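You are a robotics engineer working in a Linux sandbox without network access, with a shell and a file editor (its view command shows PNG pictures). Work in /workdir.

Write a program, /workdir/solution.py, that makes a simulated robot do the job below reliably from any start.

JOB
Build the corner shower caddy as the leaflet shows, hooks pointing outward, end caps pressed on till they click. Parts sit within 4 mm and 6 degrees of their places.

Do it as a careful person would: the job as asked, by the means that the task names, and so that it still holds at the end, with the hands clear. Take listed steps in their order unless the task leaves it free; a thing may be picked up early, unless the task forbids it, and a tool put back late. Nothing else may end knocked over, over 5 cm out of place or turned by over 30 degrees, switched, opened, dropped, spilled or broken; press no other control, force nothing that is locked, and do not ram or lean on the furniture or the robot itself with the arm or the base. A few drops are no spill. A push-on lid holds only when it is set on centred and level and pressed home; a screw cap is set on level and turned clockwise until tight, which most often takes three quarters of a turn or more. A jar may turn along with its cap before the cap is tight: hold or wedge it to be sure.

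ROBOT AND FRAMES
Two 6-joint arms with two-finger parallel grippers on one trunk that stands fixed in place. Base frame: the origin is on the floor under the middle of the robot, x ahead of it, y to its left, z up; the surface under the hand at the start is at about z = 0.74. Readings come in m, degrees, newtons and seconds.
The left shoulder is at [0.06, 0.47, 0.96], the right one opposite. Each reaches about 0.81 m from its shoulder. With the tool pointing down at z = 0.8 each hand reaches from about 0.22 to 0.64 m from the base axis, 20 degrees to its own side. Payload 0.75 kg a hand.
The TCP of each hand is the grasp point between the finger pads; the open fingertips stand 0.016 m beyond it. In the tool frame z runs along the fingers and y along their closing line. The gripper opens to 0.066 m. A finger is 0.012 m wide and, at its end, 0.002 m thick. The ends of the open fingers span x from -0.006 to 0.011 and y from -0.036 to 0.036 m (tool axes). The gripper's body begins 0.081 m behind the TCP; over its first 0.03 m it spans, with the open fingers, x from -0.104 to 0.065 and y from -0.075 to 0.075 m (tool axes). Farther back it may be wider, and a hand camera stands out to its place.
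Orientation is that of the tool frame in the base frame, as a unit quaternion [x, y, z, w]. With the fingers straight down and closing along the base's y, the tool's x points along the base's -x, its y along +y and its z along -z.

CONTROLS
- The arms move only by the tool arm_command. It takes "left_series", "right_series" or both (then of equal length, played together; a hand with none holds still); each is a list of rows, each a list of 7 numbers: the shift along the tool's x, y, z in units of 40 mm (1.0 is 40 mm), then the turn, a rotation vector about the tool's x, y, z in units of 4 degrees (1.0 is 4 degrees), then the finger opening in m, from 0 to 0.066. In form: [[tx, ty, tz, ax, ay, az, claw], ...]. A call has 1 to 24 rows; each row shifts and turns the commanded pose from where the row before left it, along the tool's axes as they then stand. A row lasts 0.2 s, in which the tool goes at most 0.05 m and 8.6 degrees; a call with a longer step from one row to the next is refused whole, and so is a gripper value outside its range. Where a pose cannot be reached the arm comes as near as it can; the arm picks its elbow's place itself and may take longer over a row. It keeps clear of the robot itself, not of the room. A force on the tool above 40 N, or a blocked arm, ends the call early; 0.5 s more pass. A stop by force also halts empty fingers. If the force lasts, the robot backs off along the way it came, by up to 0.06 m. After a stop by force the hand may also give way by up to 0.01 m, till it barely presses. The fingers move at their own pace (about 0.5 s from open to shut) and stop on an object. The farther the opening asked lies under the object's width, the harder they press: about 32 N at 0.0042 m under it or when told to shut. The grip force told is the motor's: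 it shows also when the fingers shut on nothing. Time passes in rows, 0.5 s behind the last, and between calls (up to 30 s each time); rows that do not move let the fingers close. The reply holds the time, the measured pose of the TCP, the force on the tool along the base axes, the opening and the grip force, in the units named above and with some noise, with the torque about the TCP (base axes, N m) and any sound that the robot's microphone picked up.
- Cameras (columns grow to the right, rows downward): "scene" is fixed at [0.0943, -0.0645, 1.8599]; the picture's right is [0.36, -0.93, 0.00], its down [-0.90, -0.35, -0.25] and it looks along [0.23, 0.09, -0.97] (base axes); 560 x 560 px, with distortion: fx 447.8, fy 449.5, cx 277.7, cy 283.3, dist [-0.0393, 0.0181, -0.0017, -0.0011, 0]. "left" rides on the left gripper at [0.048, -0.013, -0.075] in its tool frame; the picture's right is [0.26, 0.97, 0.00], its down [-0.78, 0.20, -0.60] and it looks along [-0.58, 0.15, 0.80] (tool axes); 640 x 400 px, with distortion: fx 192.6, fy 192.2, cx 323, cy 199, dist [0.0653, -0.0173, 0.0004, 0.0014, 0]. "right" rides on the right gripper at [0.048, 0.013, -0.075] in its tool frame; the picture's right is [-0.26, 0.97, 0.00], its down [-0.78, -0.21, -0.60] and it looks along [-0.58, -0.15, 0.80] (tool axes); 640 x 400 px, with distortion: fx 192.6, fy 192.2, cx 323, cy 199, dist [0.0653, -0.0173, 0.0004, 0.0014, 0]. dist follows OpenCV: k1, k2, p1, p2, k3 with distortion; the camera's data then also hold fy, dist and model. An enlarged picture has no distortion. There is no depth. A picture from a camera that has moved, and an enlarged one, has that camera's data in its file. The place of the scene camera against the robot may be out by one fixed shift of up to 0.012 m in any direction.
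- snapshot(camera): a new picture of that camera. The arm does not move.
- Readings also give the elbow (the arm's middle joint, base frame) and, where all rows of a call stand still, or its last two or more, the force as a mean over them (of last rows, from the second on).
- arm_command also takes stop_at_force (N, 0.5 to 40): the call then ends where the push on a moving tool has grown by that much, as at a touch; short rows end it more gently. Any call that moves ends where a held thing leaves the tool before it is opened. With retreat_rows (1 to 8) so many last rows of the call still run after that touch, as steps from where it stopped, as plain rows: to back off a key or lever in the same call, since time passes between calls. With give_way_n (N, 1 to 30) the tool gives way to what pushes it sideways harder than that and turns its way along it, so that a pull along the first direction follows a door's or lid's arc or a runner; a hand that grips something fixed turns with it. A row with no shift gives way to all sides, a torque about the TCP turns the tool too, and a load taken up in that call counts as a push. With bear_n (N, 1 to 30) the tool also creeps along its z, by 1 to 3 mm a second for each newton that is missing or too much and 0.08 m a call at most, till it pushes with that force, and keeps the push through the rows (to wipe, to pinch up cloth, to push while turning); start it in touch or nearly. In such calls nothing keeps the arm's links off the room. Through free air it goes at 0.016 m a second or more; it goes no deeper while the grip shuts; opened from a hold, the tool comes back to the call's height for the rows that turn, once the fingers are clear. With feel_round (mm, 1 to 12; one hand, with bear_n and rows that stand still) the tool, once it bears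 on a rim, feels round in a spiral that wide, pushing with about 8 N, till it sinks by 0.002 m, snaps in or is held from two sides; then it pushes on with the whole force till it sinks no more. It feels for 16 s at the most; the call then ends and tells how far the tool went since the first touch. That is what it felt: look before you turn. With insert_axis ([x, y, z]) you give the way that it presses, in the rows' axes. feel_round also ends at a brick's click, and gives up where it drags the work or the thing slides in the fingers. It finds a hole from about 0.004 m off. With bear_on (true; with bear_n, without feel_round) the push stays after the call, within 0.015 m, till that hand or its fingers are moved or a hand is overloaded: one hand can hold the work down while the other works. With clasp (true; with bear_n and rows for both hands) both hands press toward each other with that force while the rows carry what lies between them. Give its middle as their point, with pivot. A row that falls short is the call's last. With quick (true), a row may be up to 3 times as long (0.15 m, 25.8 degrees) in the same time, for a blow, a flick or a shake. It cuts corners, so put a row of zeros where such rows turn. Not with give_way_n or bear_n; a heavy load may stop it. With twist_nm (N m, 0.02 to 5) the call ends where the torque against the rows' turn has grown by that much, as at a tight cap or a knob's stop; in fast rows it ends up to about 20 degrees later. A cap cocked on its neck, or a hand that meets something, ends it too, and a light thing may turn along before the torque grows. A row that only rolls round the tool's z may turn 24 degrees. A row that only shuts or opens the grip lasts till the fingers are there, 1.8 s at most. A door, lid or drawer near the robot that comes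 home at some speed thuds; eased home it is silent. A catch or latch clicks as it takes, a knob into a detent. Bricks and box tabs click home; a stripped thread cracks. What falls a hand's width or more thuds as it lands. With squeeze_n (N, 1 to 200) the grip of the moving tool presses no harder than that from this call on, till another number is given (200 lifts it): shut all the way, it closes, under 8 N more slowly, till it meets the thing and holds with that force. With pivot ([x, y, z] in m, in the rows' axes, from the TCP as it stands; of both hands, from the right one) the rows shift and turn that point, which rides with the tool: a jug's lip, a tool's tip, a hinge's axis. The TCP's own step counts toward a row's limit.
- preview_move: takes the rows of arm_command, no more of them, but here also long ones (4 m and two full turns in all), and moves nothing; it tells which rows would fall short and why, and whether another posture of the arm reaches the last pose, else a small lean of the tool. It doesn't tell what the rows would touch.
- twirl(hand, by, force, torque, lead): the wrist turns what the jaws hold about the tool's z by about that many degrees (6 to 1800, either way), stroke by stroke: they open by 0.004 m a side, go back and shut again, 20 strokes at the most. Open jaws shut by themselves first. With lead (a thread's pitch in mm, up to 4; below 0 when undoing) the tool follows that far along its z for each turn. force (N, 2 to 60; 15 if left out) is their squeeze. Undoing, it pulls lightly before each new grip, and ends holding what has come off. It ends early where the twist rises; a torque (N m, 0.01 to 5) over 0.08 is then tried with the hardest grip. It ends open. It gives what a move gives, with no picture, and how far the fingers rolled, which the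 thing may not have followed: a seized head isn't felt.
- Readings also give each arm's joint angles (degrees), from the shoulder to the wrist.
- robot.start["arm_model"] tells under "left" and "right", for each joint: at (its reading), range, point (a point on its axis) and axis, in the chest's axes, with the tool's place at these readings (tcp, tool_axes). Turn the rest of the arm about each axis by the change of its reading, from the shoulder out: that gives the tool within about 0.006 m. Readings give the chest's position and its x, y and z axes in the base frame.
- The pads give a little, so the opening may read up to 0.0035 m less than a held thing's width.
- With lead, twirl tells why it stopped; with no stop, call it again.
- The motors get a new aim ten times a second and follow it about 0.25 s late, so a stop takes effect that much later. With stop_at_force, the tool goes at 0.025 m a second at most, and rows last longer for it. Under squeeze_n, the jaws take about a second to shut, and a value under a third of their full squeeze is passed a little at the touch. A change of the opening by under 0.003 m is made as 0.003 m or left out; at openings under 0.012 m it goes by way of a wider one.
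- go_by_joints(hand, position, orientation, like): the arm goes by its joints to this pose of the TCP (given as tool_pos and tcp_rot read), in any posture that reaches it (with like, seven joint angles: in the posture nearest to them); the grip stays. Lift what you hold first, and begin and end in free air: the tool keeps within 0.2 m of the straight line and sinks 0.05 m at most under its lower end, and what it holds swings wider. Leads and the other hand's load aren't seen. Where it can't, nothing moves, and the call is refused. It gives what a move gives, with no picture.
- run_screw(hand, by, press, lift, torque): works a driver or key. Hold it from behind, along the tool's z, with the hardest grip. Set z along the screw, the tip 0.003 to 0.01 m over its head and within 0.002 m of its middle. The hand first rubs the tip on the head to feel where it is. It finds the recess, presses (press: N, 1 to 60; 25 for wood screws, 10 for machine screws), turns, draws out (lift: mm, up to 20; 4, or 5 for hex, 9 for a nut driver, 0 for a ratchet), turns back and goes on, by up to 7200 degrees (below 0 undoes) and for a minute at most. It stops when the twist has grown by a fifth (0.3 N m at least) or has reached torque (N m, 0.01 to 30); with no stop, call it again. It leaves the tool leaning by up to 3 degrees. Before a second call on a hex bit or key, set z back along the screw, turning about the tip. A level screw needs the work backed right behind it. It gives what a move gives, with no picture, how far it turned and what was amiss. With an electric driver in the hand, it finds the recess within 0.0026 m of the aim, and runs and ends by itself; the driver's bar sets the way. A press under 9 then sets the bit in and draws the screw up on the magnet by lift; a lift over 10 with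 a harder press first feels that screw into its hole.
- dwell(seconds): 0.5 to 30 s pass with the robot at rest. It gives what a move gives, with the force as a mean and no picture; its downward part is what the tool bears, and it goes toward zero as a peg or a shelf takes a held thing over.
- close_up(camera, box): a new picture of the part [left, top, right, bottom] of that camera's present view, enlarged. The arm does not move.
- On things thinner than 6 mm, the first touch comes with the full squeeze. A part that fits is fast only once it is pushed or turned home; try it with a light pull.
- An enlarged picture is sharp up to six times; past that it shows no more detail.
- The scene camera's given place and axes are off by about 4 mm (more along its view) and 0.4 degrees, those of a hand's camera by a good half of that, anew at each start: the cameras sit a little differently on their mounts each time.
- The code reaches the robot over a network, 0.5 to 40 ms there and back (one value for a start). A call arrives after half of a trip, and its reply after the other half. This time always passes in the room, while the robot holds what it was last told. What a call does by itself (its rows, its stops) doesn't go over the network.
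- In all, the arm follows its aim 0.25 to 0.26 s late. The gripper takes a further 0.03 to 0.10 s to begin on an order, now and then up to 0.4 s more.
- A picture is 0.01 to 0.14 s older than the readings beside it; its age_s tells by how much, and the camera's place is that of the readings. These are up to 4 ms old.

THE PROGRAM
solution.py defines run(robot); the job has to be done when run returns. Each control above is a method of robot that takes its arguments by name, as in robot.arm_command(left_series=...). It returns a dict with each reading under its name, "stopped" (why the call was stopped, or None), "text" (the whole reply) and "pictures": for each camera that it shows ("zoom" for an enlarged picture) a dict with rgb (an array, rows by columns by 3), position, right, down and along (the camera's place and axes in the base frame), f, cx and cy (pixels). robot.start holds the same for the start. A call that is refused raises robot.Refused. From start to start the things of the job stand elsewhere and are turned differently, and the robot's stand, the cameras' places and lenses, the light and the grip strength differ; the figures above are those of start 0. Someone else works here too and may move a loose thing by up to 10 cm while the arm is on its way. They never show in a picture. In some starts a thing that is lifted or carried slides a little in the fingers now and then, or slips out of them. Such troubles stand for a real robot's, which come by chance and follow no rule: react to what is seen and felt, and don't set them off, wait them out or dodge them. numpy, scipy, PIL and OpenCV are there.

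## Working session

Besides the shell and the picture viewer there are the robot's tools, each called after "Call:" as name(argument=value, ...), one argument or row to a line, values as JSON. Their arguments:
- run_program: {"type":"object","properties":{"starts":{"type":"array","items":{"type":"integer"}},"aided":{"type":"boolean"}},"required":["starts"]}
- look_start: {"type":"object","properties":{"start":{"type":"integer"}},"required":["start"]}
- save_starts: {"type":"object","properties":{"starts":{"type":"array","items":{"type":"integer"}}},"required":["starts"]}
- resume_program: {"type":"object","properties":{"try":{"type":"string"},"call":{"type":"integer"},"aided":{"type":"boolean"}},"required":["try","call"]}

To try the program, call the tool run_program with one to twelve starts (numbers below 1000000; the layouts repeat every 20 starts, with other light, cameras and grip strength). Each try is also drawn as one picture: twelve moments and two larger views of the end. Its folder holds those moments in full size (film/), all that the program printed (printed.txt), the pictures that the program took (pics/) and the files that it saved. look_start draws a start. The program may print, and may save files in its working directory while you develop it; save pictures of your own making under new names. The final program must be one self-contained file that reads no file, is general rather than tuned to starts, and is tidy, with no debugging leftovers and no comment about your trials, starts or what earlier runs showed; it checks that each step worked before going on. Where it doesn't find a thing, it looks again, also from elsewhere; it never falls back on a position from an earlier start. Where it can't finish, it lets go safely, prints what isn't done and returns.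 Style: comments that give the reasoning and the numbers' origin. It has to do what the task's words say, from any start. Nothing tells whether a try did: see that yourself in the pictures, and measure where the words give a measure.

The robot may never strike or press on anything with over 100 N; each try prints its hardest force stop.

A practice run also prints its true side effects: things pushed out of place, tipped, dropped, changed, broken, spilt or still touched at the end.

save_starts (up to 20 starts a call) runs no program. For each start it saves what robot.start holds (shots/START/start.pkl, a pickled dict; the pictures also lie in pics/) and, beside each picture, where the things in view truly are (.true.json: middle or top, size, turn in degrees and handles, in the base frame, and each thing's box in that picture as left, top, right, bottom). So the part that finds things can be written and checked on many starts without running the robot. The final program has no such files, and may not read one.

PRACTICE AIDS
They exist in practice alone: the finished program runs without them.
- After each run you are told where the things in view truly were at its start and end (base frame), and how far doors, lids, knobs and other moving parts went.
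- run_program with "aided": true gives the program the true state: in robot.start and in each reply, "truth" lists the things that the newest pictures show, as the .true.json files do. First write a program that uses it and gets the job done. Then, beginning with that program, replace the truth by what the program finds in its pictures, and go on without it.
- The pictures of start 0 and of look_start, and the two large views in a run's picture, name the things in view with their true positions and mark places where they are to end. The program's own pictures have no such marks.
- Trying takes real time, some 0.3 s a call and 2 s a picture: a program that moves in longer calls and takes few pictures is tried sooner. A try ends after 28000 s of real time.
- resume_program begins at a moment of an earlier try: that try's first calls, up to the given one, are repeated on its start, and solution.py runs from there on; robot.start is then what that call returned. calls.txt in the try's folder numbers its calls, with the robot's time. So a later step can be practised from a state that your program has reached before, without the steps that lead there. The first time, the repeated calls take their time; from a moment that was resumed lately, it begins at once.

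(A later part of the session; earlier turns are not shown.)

View /tmp/m.jpg

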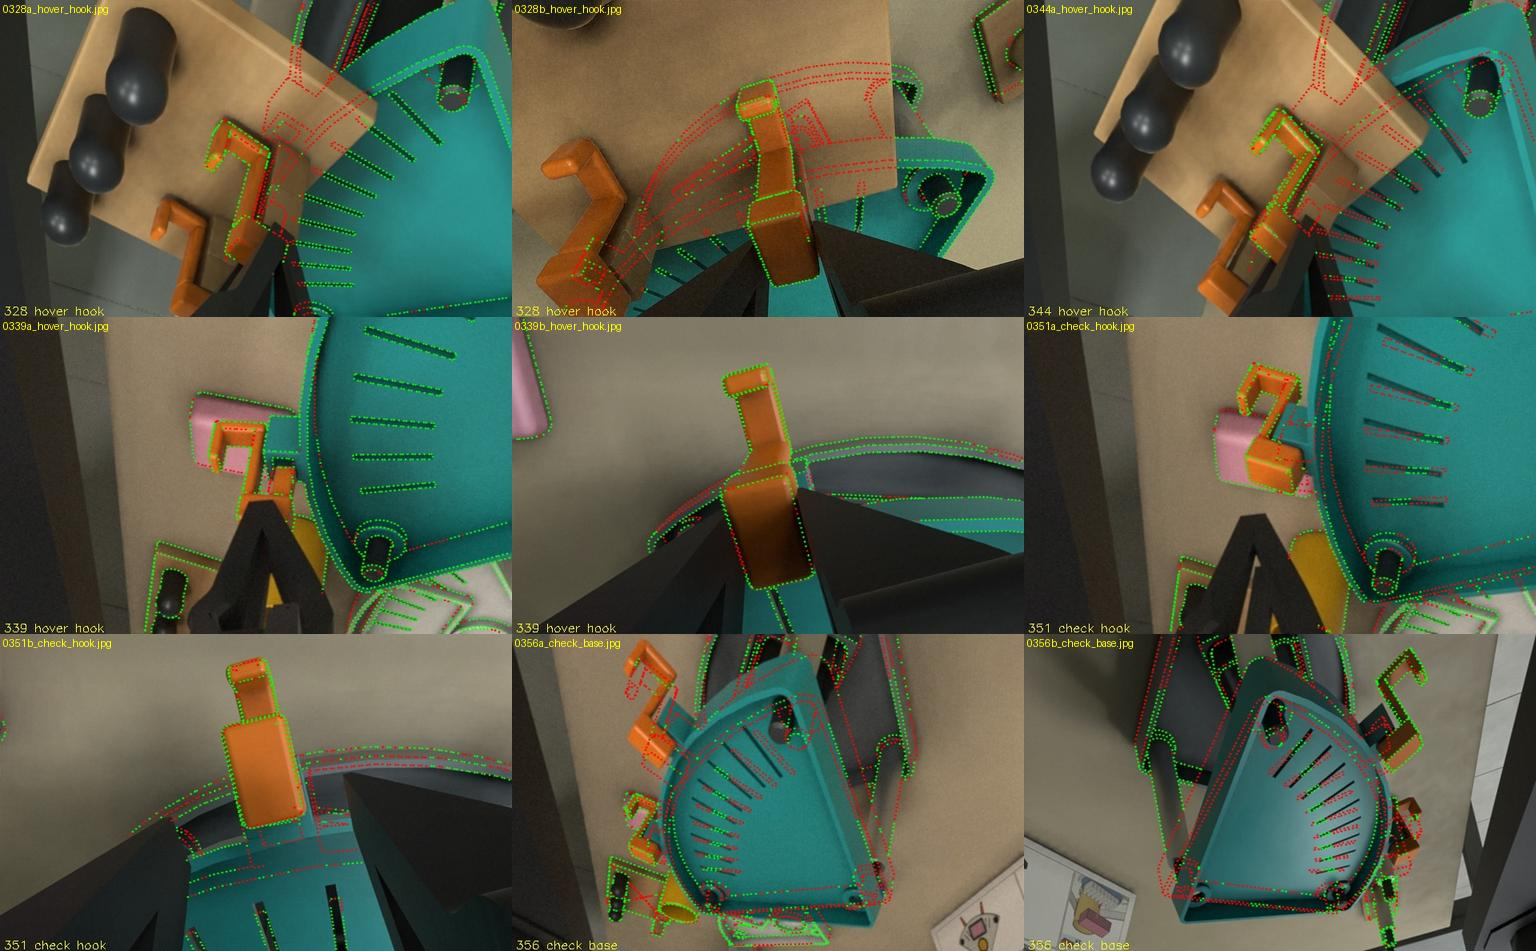

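```bash
cd /workdir && sed -i 's/(match|guesses|travel|try)/(match|guesses|travel|try|review)/' lg.sh; grep -h -A1 "look check soap \[" runs/021_start[246]/log.txt | grep -v "^--" | sed 's/  */ /g' | paste - - | cut -c1-150; cd runs; python3 ../mont.py /tmp/m.jpg 2 0.8 $(ls 021_start4/v/067*hover_soap* | tail -2) $(ls 021_start4/v/068*check_soap* | head -2) && echo ok
```

```text
815 1274 look check soap [0.56 0.81] rest [0.87 0.85]	815 1274 truth soap [ 1.73 -2.54 0.76] yaw 0.44 tilt 4.11 0
681 1067 look check soap [0.81 0.42] rest [0.89 0.81]	681 1067 truth soap [ 0.88 -0.83 -2.11] yaw -0.15 tilt 5.34 0
716 1121 look check soap [0.48 0.89] rest [0.89 0.85]	716 1121 truth soap [-0.1 1.23 1.19] yaw -0.23 tilt 0.53 0
744 1167 look check soap [0.81 0.34] rest [0.87 0.79]	744 1167 truth soap [0.82 1.48 1.32] yaw -0.32 tilt 0.38 0
774 1220 look check soap [0.62 0.89] rest [0.9 0.84]	774 1220 truth soap [0.12 1.24 1.35] yaw 0.25 tilt 0.31 0
708 1074 look check soap [0.54 0.64] rest [0.86 0.86]	708 1074 truth soap [ 0.47 -1.52 -0.32] yaw 1.03 tilt 2.62 0
ok
```

View /tmp/m.jpg

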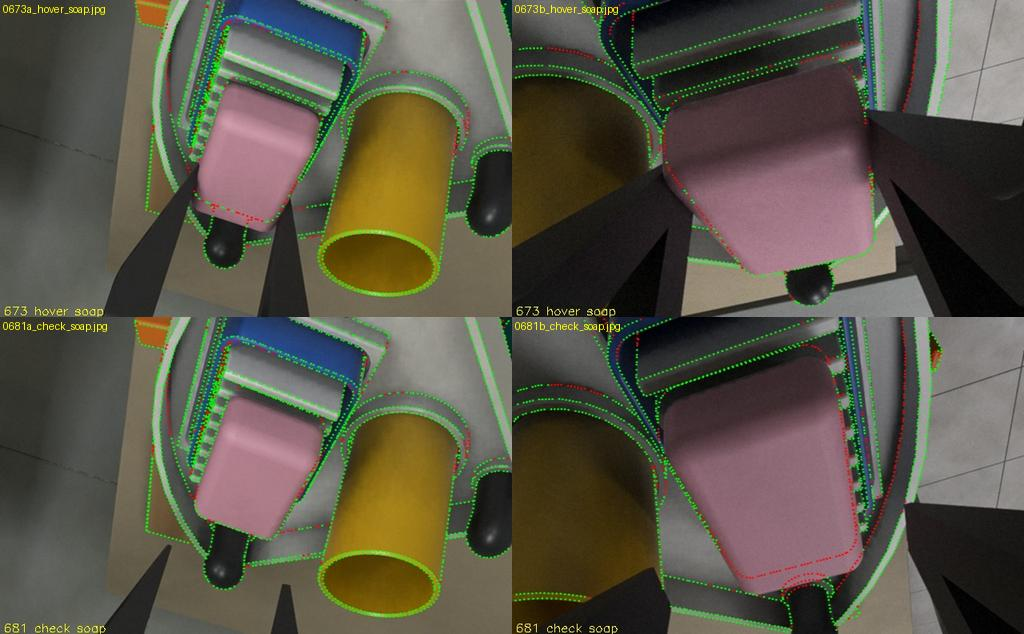

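```bash
cd /workdir && cat > /tmp/a.py <<'E'
exec(open('/workdir/dev/why.py').read())
import cv2;cv2.setNumThreads(1)
m.dev.quiet=True
L=[]
for fn in ['021_start4/v/0681','021_start4/v/0716','021_start2/v/0815','021_start6/v/0708']:
    b,(views,thing)=m.dev.unsnap(f'/workdir/runs/{fn}_look.pkl',None)
    thing.put(b.base,thing.T,spread(1.5,.7,.1,1.5));L.append((b,views,thing,b.estimate.save()))
def score(p):
    out=[]
    for b,views,thing,st in L:
        thing.solids=[Solid(block((-p[0]/2,p[0]/2),(-p[1]/2,p[1]/2),(0,p[2]),p[3],4),PINK)]
        b.estimate.restore(st);b.estimate.fit(b.sights(views,b.known()),(4,2,1));out.append([b.agreement([v],[thing]) for v in views]+[b.estimate.state[thing.slot][2]*1e3])
    return np.array(out)
for p in eval(sys.argv[1]): s=score(p);print(p,s[:,:2].mean().round(3),s[:,:2].ravel(),s[:,2].mean().round(2),flush=True)
E
export OMP_NUM_THREADS=1; python3 /tmp/a.py "[(62,40,20,6),(62,40,20,4.5),(62,40,20,3.5),(60,40,20,4)]" & python3 /tmp/a.py "[(64,40,20,6),(64,40,20,4.5),(63,40,20,4),(62,40,21,4)]"; wait
```

```text
(62, 40, 20, 6) 0.627 [0.65 0.67 0.51 0.9  0.6  0.65 0.53 0.5 ] -0.45
(64, 40, 20, 6) 0.618 [0.7  0.68 0.64 0.47 0.61 0.68 0.64 0.53] -1.11
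(64, 40, 20, 4.5) 0.689 [0.73 0.76 0.55 0.61 0.8  0.68 0.77 0.63] -1.4
(62, 40, 20, 4.5) 0.675 [0.65 0.67 0.7  0.89 0.63 0.64 0.57 0.64] -0.73
(63, 40, 20, 4) 0.683 [0.7  0.72 0.61 0.61 0.83 0.64 0.71 0.64] -1.63
(62, 40, 20, 3.5) 0.661 [0.69 0.7  0.62 0.61 0.69 0.68 0.66 0.64] -1.91
(60, 40, 20, 4) 0.633 [0.62 0.54 0.66 0.88 0.63 0.65 0.46 0.62] -0.69
(62, 40, 21, 4) 0.674 [0.72 0.71 0.57 0.68 0.78 0.65 0.66 0.63] -2.2
```

```bash
cd /workdir && cat > /tmp/b.py <<'E'
exec(open('/workdir/dev/why.py').read())
import cv2;from scipy.optimize import least_squares
m.dev.quiet=True
D=[];ims=[]
for fn in ['021_start4/v/0681','021_start4/v/0716','021_start2/v/0815','021_start6/v/0708']:
    b,(views,thing)=m.dev.unsnap(f'/workdir/runs/{fn}_look.pkl',None)
    G=b.grid.T@shift(z=GRID_HEIGHT);E=[]
    for v in views:
        rgb=cv2.GaussianBlur(v.rgb.astype('f4'),(0,0),1);t=tone(rgb)
        mask=((t[...,1]>.13)&(rgb[...,2]>rgb[...,1]*.98)).astype('u1')&cv2.dilate(outline(v,[thing]).astype('u1'),np.ones((41,41)))
        mask=cv2.morphologyEx(mask,cv2.MORPH_OPEN,np.ones((5,5)))
        c=max(cv2.findContours(mask,cv2.RETR_EXTERNAL,cv2.CHAIN_APPROX_NONE)[0],key=len)[::4,0].astype(float)
        E.append((v,v.T,c))
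    D.append((G,E))
def verts(p):
    L,W,H,rc,re=p;a=np.linspace(0,np.pi/2,7);ins,rise=re*(1-np.sin(a)),re*(1-np.cos(a))
    return np.concatenate([level(oblong(L-2*d,W-2*d,max(rc-d,0.01),6),z) for d,z in [*zip(ins,rise),*zip(ins,H-rise)]])*MM
def res(x,draw=False):
    r=[]
    for k,(G,E) in enumerate(D):
        P=apply(G@shift(*x[6+3*k:8+3*k],x[5])@turn('z',x[8+3*k]),verts(x[:5]))
        for v,T,c in E:
            Q=apply(inv(T),P);u=v.pixels(Q);h=ConvexHull(u);r.append((c@h.equations[:,:2].T+h.equations[:,2]).max(1)*np.median(Q[:,2])/v.f*1e3)
            if draw and k==0:
                im=v.rgb.copy();cv2.polylines(im,[np.round(u[h.vertices]*8).astype('i4')],True,(0,255,0),1,cv2.LINE_AA,3);ims.append(im)
    return np.concatenate(r)
o=least_squares(res,np.r_[62,40,20,6,5,0,np.zeros(12)],loss='cauchy',f_scale=.25,diff_step=None)
print(o.x,np.median(abs(o.fun)))
E
python3 /tmp/b.py
```

```text
[61.82 39.44 20.45  5.65  6.66  0.5  -0.17 -0.96 -0.37  2.65  2.93 -0.71 -0.81 -0.45 -0.17  2.04  1.08 -1.75] 0.1375559239114859
```

```bash
cd /workdir && cat > dev/tlook.py <<'E'
import os;os.environ['OMP_NUM_THREADS']=os.environ['OPENBLAS_NUM_THREADS']='1'
exec(open('/workdir/dev/why.py').read())
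import cv2,collections,time;cv2.setNumThreads(1)
m.dev.quiet=True;R=collections.defaultdict(list);t0=time.time()
for fn in sorted(glob.glob('/workdir/runs/'+sys.argv[1]+'/v/*_look.pkl')):
    pic=glob.glob(fn[:-9]+'a_*.jpg')
    if not pic: continue
    tag=pic[0].split('a_',1)[1][:-4]
    if len(sys.argv)>2 and not any(tag.endswith(x) for x in sys.argv[2:]): continue
    b,(views,thing)=m.dev.unsnap(fn,None)
    b.match(views,b.known(),[thing],[t for t in b.group(b.base) if t is not thing] if len(views)>1 else [],enough=.72)
    R[tag].append(b.agreement(views,[thing]))
    if tag=='check_soap': print(fn[-24:-9],to_vector(inv(b.grid.T@shift(z=25))@thing.T)/spread(1,1,1,1))
print('; '.join(f'{k} {np.mean(v):.2f}/{min(v):.2f}' for k,v in sorted(R.items())),round(time.time()-t0))
E
python3 dev/tlook.py "021_start[246]" > /tmp/old.txt & sleep 3; python3 - <<'E'
p='/workdir/dev/s3_vision.py';s=open(p).read()
s=s.replace('''        self.pixels, self.normal, self.step = pixels[keep], normal[keep], unit(step[keep])
        self.signed = ((length(step) > 0.2) & certain[n:2 * n] & certain[2 * n:])[keep]
''','''        self.pixels, self.normal = pixels[keep], normal[keep]
        # A shadow can turn a step in brightness round, so where the hue changes too, that is what counts.
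        step, certain = step[keep], (certain[n:2 * n] & certain[2 * n:])[keep]
        coloured = certain & (length(step[:, 1:]) > 0.22)
        self.emphasis = np.where(coloured[:, None], [0.25, 1, 1], 1).astype(np.float32)
        self.step, self.signed = unit(step * self.emphasis), certain & (length(step) > 0.2)
''')
s=s.replace('''        size = length(gradient) + 1e-9
''','''        gradient = gradient * self.emphasis[:, None]
        size = length(gradient) + 1e-9
''')
s=s.replace('''                       for g, n in zip((gx, gy), self.normal.T.astype(np.float32)))
''','''                       for g, n in zip((gx, gy), self.normal.T.astype(np.float32))) * self.emphasis[:, None]
''')
open(p,'w').write(s)
E
python3 dev/tlook.py "021_start[246]" > /tmp/new.txt; wait; cat /tmp/old.txt /tmp/new.txt
```

```text
1_start2/v/0815 [   1.78   -0.19    0.61   -6.63   -0.08 -179.18]
1_start4/v/0681 [-3.08 -1.21 -2.66 -0.28  5.38 -0.86]
1_start4/v/0716 [ 2.58  2.96  0.5  -0.26 -0.46 -0.87]
1_start4/v/0744 [-1.67 -2.55  0.69  0.03 -0.18  0.21]
1_start4/v/0774 [ 1.31 -0.34  0.64  0.07  0.05 -0.13]
1_start6/v/0708 [ -1.82   0.73  -0.54  -3.22   2.83 179.08]
check_base 0.70/0.65; check_brush_pot 0.90/0.86; check_drain_grid 0.95/0.94; check_drip_pan 0.82/0.75; check_end_cap 0.96/0.92; check_hook 0.89/0.85; check_hook_shelf 0.90/0.89; check_long_leg 0.93/0.92; check_short_leg 0.94/0.92; check_soap 0.67/0.58; check_soap_pan 0.88/0.86; check_soap_shelf 0.82/0.82; hover_brush_pot 0.84/0.82; hover_drain_grid 0.90/0.89; hover_drip_pan 0.78/0.74; hover_end_cap 0.87/0.70; hover_hook 0.80/0.69; hover_hook_shelf 0.91/0.90; hover_long_leg 0.89/0.85; hover_short_leg 0.85/0.82; hover_soap 0.70/0.56; hover_soap_pan 0.82/0.79; hover_soap_shelf 0.87/0.85; pick_base 0.62/0.54; pick_brush_pot 0.96/0.91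; pick_drain_grid 0.92/0.79; pick_drip_pan 0.80/0.74; pick_end_cap 0.94/0.90; pick_hook 0.86/0.83; pick_hook_shelf 0.87/0.83; pick_long_leg 0.90/0.81; pick_short_leg 0.91/0.85; pick_soap 0.84/0.48; pick_soap_pan 0.92/0.81; pick_soap_shelf 0.73/0.71 281
1_start2/v/0815 [ -0.41  -0.11   0.63   0.03  -0.29 179.91]
1_start4/v/0681 [-0.26 -0.71  0.89  0.02 -0.47 -0.27]
1_start4/v/0716 [ 2.77  2.98  0.68 -0.11 -0.   -0.88]
1_start4/v/0744 [-1.68 -2.56  0.67 -0.17 -0.3   0.22]
1_start4/v/0774 [ 1.09 -0.34  0.72  0.04 -0.21 -0.21]
1_start6/v/0708 [  1.28   1.07   0.58   0.06   0.32 178.64]
check_base 0.76/0.72; check_brush_pot 0.90/0.89; check_drain_grid 0.95/0.95; check_drip_pan 0.82/0.75; check_end_cap 0.96/0.92; check_hook 0.89/0.86; check_hook_shelf 0.72/0.67; check_long_leg 0.93/0.91; check_short_leg 0.94/0.91; check_soap 0.96/0.92; check_soap_pan 0.86/0.86; check_soap_shelf 0.82/0.82; hover_brush_pot 0.84/0.80; hover_drain_grid 0.90/0.89; hover_drip_pan 0.78/0.74; hover_end_cap 0.87/0.69; hover_hook 0.81/0.77; hover_hook_shelf 0.64/0.50; hover_long_leg 0.89/0.85; hover_short_leg 0.85/0.82; hover_soap 0.87/0.77; hover_soap_pan 0.85/0.79; hover_soap_shelf 0.87/0.85; pick_base 0.69/0.63; pick_brush_pot 0.93/0.91; pick_drain_grid 0.92/0.79; pick_drip_pan 0.82/0.74; pick_end_cap 0.73/0.64; pick_hook 0.90/0.87; pick_hook_shelf 0.71/0.58; pick_long_leg 0.90/0.82; pick_short_leg 0.91/0.85; pick_soap 0.93/0.63; pick_soap_pan 0.92/0.81; pick_soap_shelf 0.73/0.71 285
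```

```bash
cd /workdir && wc -l dev/s*.py && cat dev/s1_geom.py dev/s2_parts.py
```

```text
  178 dev/s1_geom.py
  142 dev/s2_parts.py
  352 dev/s3_vision.py
  184 dev/s4_arm.py
  449 dev/s5_world.py
  547 dev/s6_task.py
   24 dev/seq.py
 1876 total
import cv2
import numpy as np
from scipy.spatial import ConvexHull, cKDTree
from scipy.spatial.transform import Rotation

MM = 0.001
DEG = np.pi / 180
TABLE_Z = 0.74
UP = np.array([0.0, 0.0, 1.0])


# ---------------------------------------------------------------------------
# Poses: 4 x 4 matrices, in metres
# ---------------------------------------------------------------------------

def pose(position=(0, 0, 0), rotation=None):
    T = np.eye(4)
    T[:3, 3] = position
    if rotation is not None:
        T[:3, :3] = rotation
    return T


def shift(x=0.0, y=0.0, z=0.0):
    """A translation given in millimetres."""
    return pose(np.array([x, y, z]) * MM)


def lifted(T, millimetres):
    return shift(z=millimetres) @ T


def turn(axis, degrees):
    return pose(rotation=cv2.Rodrigues(np.eye(3)["xyz".index(axis)] * degrees * DEG)[0])


def inv(T):
    return pose(-T[:3, :3].T @ T[:3, 3], T[:3, :3].T)


def apply(T, points):
    return np.asarray(points) @ T[:3, :3].T + T[:3, 3]


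def from_vector(d):
    """The pose for a shift d[:3] and a rotation vector d[3:]."""
    return pose(d[:3], cv2.Rodrigues(np.array(d[3:], float))[0])


def to_vector(T):
    return np.r_[T[:3, 3], Rotation.from_matrix(T[:3, :3]).as_rotvec()]


def between(A, B, fraction):
    """Straight line and shortest turn from pose A to pose B."""
    return A @ from_vector(to_vector(inv(A) @ B) * fraction)


def unit(v):
    v = np.asarray(v, float)
    return v / np.maximum(np.linalg.norm(v, axis=-1, keepdims=True), 1e-12)


def length(v):
    return np.linalg.norm(v, axis=-1)


def yaw_of(T):
    """Turn about the vertical in degrees, whatever the lean."""
    return np.arctan2(T[1, 0] - T[0, 1], T[0, 0] + T[1, 1]) / DEG


def tilt_of(T):
    return np.arccos(np.clip(T[2, 2], -1, 1)) / DEG


def flat(T):
    """The same place and heading, standing on the table."""
    return pose((T[0, 3], T[1, 3], TABLE_Z)) @ turn("z", yaw_of(T))


def wrap(degrees, period=360.0):
    return (degrees + period / 2) % period - period / 2


def spread(xy, z, tilt, yaw):
    """Standard deviations of a pose, given in millimetres and degrees."""
    return np.array([xy * MM, xy * MM, z * MM, tilt * DEG, tilt * DEG, yaw * DEG])


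# ---------------------------------------------------------------------------
# Shapes: every solid is a stack of rings joined by quads, in millimetres
# ---------------------------------------------------------------------------

class Solid:
    """Rings run anticlockwise, and follow each other up the outside and down the inside."""

    CREASE = np.cos(35 * DEG)  # faces that meet more sharply than this show a line

    def __init__(self, rings, colour, at=np.eye(4)):
        rings = np.asarray(rings, float)
        n, k = rings.shape[:2]
        self.colour = colour
        self.vertices = apply(at, rings.reshape(-1, 3) * MM)
        corner = np.arange(n * k).reshape(n, k)
        beside = np.roll(corner, -1, 1)
        self.quads = np.stack([corner[:-1], beside[:-1], beside[1:], corner[1:]], -1).reshape(-1, 4)
        if np.linalg.det(at) < 0:
            self.quads = self.quads[:, ::-1]
        a, b, c, d = self.vertices[self.quads].transpose(1, 0, 2)
        self.normals = unit(np.cross(c - a, d - b))
        self.offsets = np.sum(self.normals * (a + b + c + d) / 4, 1)
        face = corner[:-1]
        round_faces = np.stack([np.r_[face[:1], face], np.r_[face, face[-1:]]], -1)
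        upward_faces = np.stack([face, np.roll(face, 1, 1)], -1)
        self.edge_faces = np.r_[round_faces.reshape(-1, 2), upward_faces.reshape(-1, 2)]
        self.edges = np.r_[np.stack([corner, beside], -1).reshape(-1, 2),
                           np.stack([corner[:-1], corner[1:]], -1).reshape(-1, 2)]
        one, two = self.edge_faces.T
        self.crease = (one == two) | (np.sum(self.normals[one] * self.normals[two], 1) < self.CREASE)
        # Points a millimetre apart on every edge; a view picks those that it sees as lines.
        start, end = self.vertices[self.edges].transpose(1, 0, 2)
        count = np.ceil(length(end - start) / MM - 1e-6).astype(int)
        self.point_edge = np.repeat(np.arange(len(count)), count)
        rank = np.arange(count.sum()) - np.repeat(np.cumsum(count) - count, count)
        self.steps = (end - start)[self.point_edge] / count[self.point_edge, None]
        self.points = start[self.point_edge] + self.steps * (rank[:, None] + 0.5)


def surface(solids, step):
    """Points about a step (mm) apart all over the solids, to reckon clearances with."""
    points = []
    for solid in solids:
        for a, b, c, d in solid.vertices[solid.quads]:
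            u, v = (np.linspace(0, 1, 2 + int(max(length(one), length(two)) / (step * MM)))
                    for one, two in ((b - a, c - d), (d - a, c - b)))
            u, v = u[:, None, None], v[:, None]
            points.append(((a + u * (b - a)) * (1 - v) + (d + u * (c - d)) * v).reshape(-1, 3))
    points = np.concatenate(points)
    return points[np.unique(np.round(points / (0.7 * step * MM)), axis=0, return_index=True)[1]]


def level(outline, z):
    return np.c_[outline, np.full(len(outline), z)]


def hub(ring):
    """The ring drawn together to its middle, which closes a solid."""
    return np.tile(np.mean(ring, 0), (len(ring), 1))


def closed(rings):
    return [hub(rings[0]), *rings, hub(rings[-1])]


def lathe(profile, sides=28):
    angle = np.arange(sides) * 2 * np.pi / sides
    return [level(r * np.c_[np.cos(angle), np.sin(angle)], z) for r, z in profile]


def oblong(x, y, radius=0.0, steps=4):
    """Outline of a rectangle with rounded corners."""
    points = []
    for quarter, (sx, sy) in enumerate([(1, 1), (-1, 1), (-1, -1), (1, -1)]):
        angle = (quarter + np.linspace(0, 1, steps + 1)) * np.pi / 2
        points.append(np.c_[sx * (x / 2 - radius) + radius * np.cos(angle),
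                            sy * (y / 2 - radius) + radius * np.sin(angle)])
    return np.concatenate(points)


def block(xs, ys, zs, radius=0.0, steps=2):
    """Rings of a box between the given limits, with all edges rounded."""
    steps = steps if radius else 0
    angle = np.linspace(0, np.pi / 2, steps + 1)
    inset, rise = radius * (1 - np.sin(angle)), radius * (1 - np.cos(angle))
    profile = [*zip(inset, zs[0] + rise), *zip(inset[::-1], zs[1] - rise[::-1])]
    return closed([level(oblong(np.ptp(xs) - 2 * d, np.ptp(ys) - 2 * d, radius - d, steps)
                         + [np.mean(xs), np.mean(ys)], z) for d, z in profile])


# ---------------------------------------------------------------------------
# The kit. Sizes are in millimetres, measured from enlarged pictures of the parts.
# Each part's origin is in the middle of its underside and its z points up.
# ---------------------------------------------------------------------------

TABLE_COLOUR = (140, 126, 100)
STEEL = (170, 165, 150)  # mirrors its surroundings, so its tone is never relied on
GREY, SLATE, BLACK, WHITE = (92, 96, 98), (66, 66, 66), (32, 32, 32), (180, 180, 175)
TEAL, BLUE, YELLOW = (35, 130, 122), (36, 70, 150), (195, 150, 18)
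PINK, ORANGE, WOOD = (185, 118, 135), (190, 90, 22), (140, 102, 62)

# A tray is a quarter circle of 180 mm radius; its corner lies on +y, its arc towards -y.
TRAY_RADIUS, TRAY_CORNER, TRAY_WALL, TRAY_HEIGHT, TRAY_FLOOR = 180.2, 90.0, 3.1, 20.0, 4.0
POSTS = [(0.0, 67.1), (-102.5, -35.5), (102.5, -35.5)]
BASE_FEET, PAD_TOP, PEG_TOP, BUSH_TOP = 2.0, 10.0, 26.0, 8.0
LONG_LEG, SHORT_LEG, SPIGOT = 100.0, 70.0, 24.0
DRIP_SEAT_Y, SOAP_SEAT_Y, POT_SEAT_Y = -30.0, -43.0, 19.0
SOCKETS = [shift(0, TRAY_CORNER) @ turn("z", a) @ shift(0, -188, TRAY_HEIGHT) for a in (-17, 17)]
HOOK_PIN, PAN_FLOOR, GRID_HEIGHT = 14.0, 2.0, 25.0
RACK_PLACES = [shift(x, 0, 10) for x in range(-125, 126, 50)]
BOARD_HOOKS = [shift(x, 33.7, 48.4) @ turn("x", 2) for x in (-30, 30)]
BOARD_CAPS = [shift(x, -34.3, 10) for x in (-46.7, 0, 46.7)]


def tray_outline(inset, radius):
    """The quarter circle, drawn in by inset, with its three corners rounded."""
    angle = np.linspace(-135, -45, 13) * DEG
    corners = np.r_[[[0, 0]], TRAY_RADIUS * np.c_[np.cos(angle), np.sin(angle)]]
    normals = unit(np.roll(corners, -1, 0) - corners)[:, ::-1] * [1, -1]
    points = []
    for corner, before, after in zip(corners, np.roll(normals, 1, 0), normals):
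        mitre = (before + after) / (1 + before @ after)
        if before @ after > 0.5:
            points.append([corner - inset * mitre])
        else:
            arc = np.arctan2(before[1], before[0]) + np.linspace(0, np.arccos(before @ after), 5)
            points.append(corner - (inset + radius) * mitre + radius * np.c_[np.cos(arc), np.sin(arc)])
    return np.concatenate(points) + [0, TRAY_CORNER]


def tray(colour, z=0.0):
    outer, inner = tray_outline(0, 8.2), tray_outline(TRAY_WALL, 5)
    return Solid(closed([level(outer, 0), level(outer, TRAY_HEIGHT), level(inner, TRAY_HEIGHT),
                         level(inner, TRAY_FLOOR)]), colour, shift(z=z))


def pan_seat(pan_length, colour, at):
    """A 6 mm high frame that leaves 0.6 mm round a pan."""
    outer, inner = oblong(pan_length + 9.2, 65.2, 0.3), oblong(pan_length + 1.2, 57.2, 7.3)
    return Solid([level(outer, 0), level(outer, 6), level(inner, 6), level(inner, 0)], colour, at)


def base_solids():
    floor = BASE_FEET + TRAY_FLOOR
    peg = lathe([(12.5, floor), (12.5, PAD_TOP - 0.3), (6, PAD_TOP), (6, PEG_TOP - 1.5), (4.5, PEG_TOP),
                 (0, PEG_TOP)])
    return [tray(GREY, BASE_FEET), pan_seat(110, GREY, shift(0, DRIP_SEAT_Y, floor)),
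            *(Solid(peg, GREY, shift(x, y)) for x, y in POSTS)]


def shelf_solids(colour):
    bush = lathe([(12.4, TRAY_FLOOR), (12.4, BUSH_TOP - 0.4), (6.45, BUSH_TOP - 0.4), (6.45, 0)])
    slot = level(oblong(2.8, 33.8, steps=0) + [0, -145.1], TRAY_FLOOR + 0.05)
    return [tray(colour), *(Solid(bush, colour, shift(x, y)) for x, y in POSTS),
            *(Solid([slot, hub(slot)], BLACK, shift(0, TRAY_CORNER) @ turn("z", a)) for a in range(-28, 29, 7))]


def hook_shelf_solids():
    outer, bore = oblong(16, 16.5, steps=0) + [0, 0.75], oblong(8.8, 8.8, steps=0)
    socket = [level(outer, -16.5), level(outer, -0.7), level(bore, -0.7), level(bore, -16.5)]
    return shelf_solids(TEAL) + [Solid(socket, TEAL, at) for at in SOCKETS]


def soap_shelf_solids():
    ring = lathe([(27.4, 0), (27.4, 6.3), (24.4, 6.3), (24.4, 0)])
    return shelf_solids(WHITE) + [pan_seat(85, WHITE, shift(0, SOAP_SEAT_Y, TRAY_FLOOR)),
                                  Solid(ring, WHITE, shift(0, POT_SEAT_Y, TRAY_FLOOR))]


def leg_solids(height):
    top = height + SPIGOT
    return [Solid(lathe([(0, 0), (10, 0), (10, height - 0.6), (9.4, height), (0, height)]), STEEL),
            Solid(lathe([(5.95, height), (5.95, top - 1.5), (4.5, top), (0, top)]), SLATE)]


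def pan_solids(pan_length, height, colour):
    profile = [(4, 0), (1.9, 0.9), (1, 3), (0, height), (2, height), (3, 6), (3.5, 4), (5, 2.5), (7, PAN_FLOOR)]
    return [Solid(closed([level(oblong(pan_length - 2 * d, 56 - 2 * d, 8.7 - d), z) for d, z in profile]), colour)]


def hook_solids():
    """The hook's origin is where its pin meets its head; the hook itself points to -y."""
    boxes = [((-7, 7), (-14.7, 7.3), (0, 12), 1.9), ((-5, 5), (-14.6, -10), (-32.9, 1), 1.1),
             ((-5, 5), (-32.6, -10), (-32.9, -28.9), 1.1), ((-5, 5), (-32.6, -28), (-32.9, -16.4), 1.1),
             ((-4, 4), (-4, 4), (-HOOK_PIN, 1), 1.0)]
    return [Solid(block(*box), ORANGE) for box in boxes]


def cap_solids():
    angle = np.arange(-15, 91, 15) * DEG
    knob = zip(10.95 * np.cos(angle), 22.7 + 10.5 * np.sin(angle))
    return [Solid(lathe([(0, 0), (10, 0), (9.55, 13.5), *knob]), BLACK)]


def grid_solids():
    fins = [block((x, x + 3.85), (-22.9, 22.9), (7.8, GRID_HEIGHT))[1:] for x in np.linspace(-35, 31.15, 8)]
    return [Solid(rings, WHITE) for rings in [block((-35, 35), (-22.9, 22.9), (0, 7.8)), *fins]]


def pot_solids():
    return [Solid(lathe([(0, 0), (22.6, 0), (26, 70), (24, 70), (20.6, 3), (0, 3)], 40), YELLOW)]


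def soap_solids():
    return [Solid(block((-31, 31), (-20, 20), (0, 20), 6, 4), PINK)]


def rack_solids():
    return [Solid(block((-145.8, 145.8), (-24.1, 24.1), (0, 10), 1), WOOD)]


def board_solids():
    posts = [block((x - 7.7, x + 7.7), (25.5, 42.5), (10, 48)) for x in (-30, 30)]
    return [Solid(rings, WOOD) for rings in [block((-71, 71), (-52.3, 52.3), (0, 10), 1), *posts]]


# Sections of a finger in tool axes: z, its limits in x, and its limits outward from the opening.
FINGER = [(-81, -15.8, 19.1, 6.5, 25.3), (-60.7, -17.3, 20.6, 7.0, 25.1), (-57, -23.7, 26.1, 6.5, 25.1),
          (-52, -24.1, 29.6, 6.1, 24.0), (-47, -22.9, 26.3, 5.9, 24.0), (-40.1, -20.4, 19.9, 5.2, 24.0),
          (-27, -15.7, 17.2, 3.95, 20.0), (-10, -9.8, 13.9, 2.3, 12.65), (14.8, -0.9, 9.1, -0.1, 1.5)]
# The rest of the hand as boxes: slide rail, motor, camera, and the bracket opposite the camera.
HAND_BOXES = [((-26, 26), (-76, 76), (-112, -79)), ((-30, 30), (-24, 24), (-215, -112)),
              ((26, 66), (-28, 28), (-100, -70)), ((-108, -30), (-27, 27), (-150, -95))]
HAND = [Solid(block(*box), BLACK) for box in HAND_BOXES]
PINCH = shift(3, 0, 10)  # where things are taken: the fingertips end 6 mm farther on and 7 mm to each side


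def finger_solids(opening):
    rings = closed([level([(x1, y1), (x0, y1), (x0, y0), (x1, y0)], z) for z, x0, x1, y0, y1 in FINGER])
    return [Solid(rings, BLACK, np.diag([1.0, side, 1, 1]) @ shift(0, opening / 2)) for side in (1, -1)]
```

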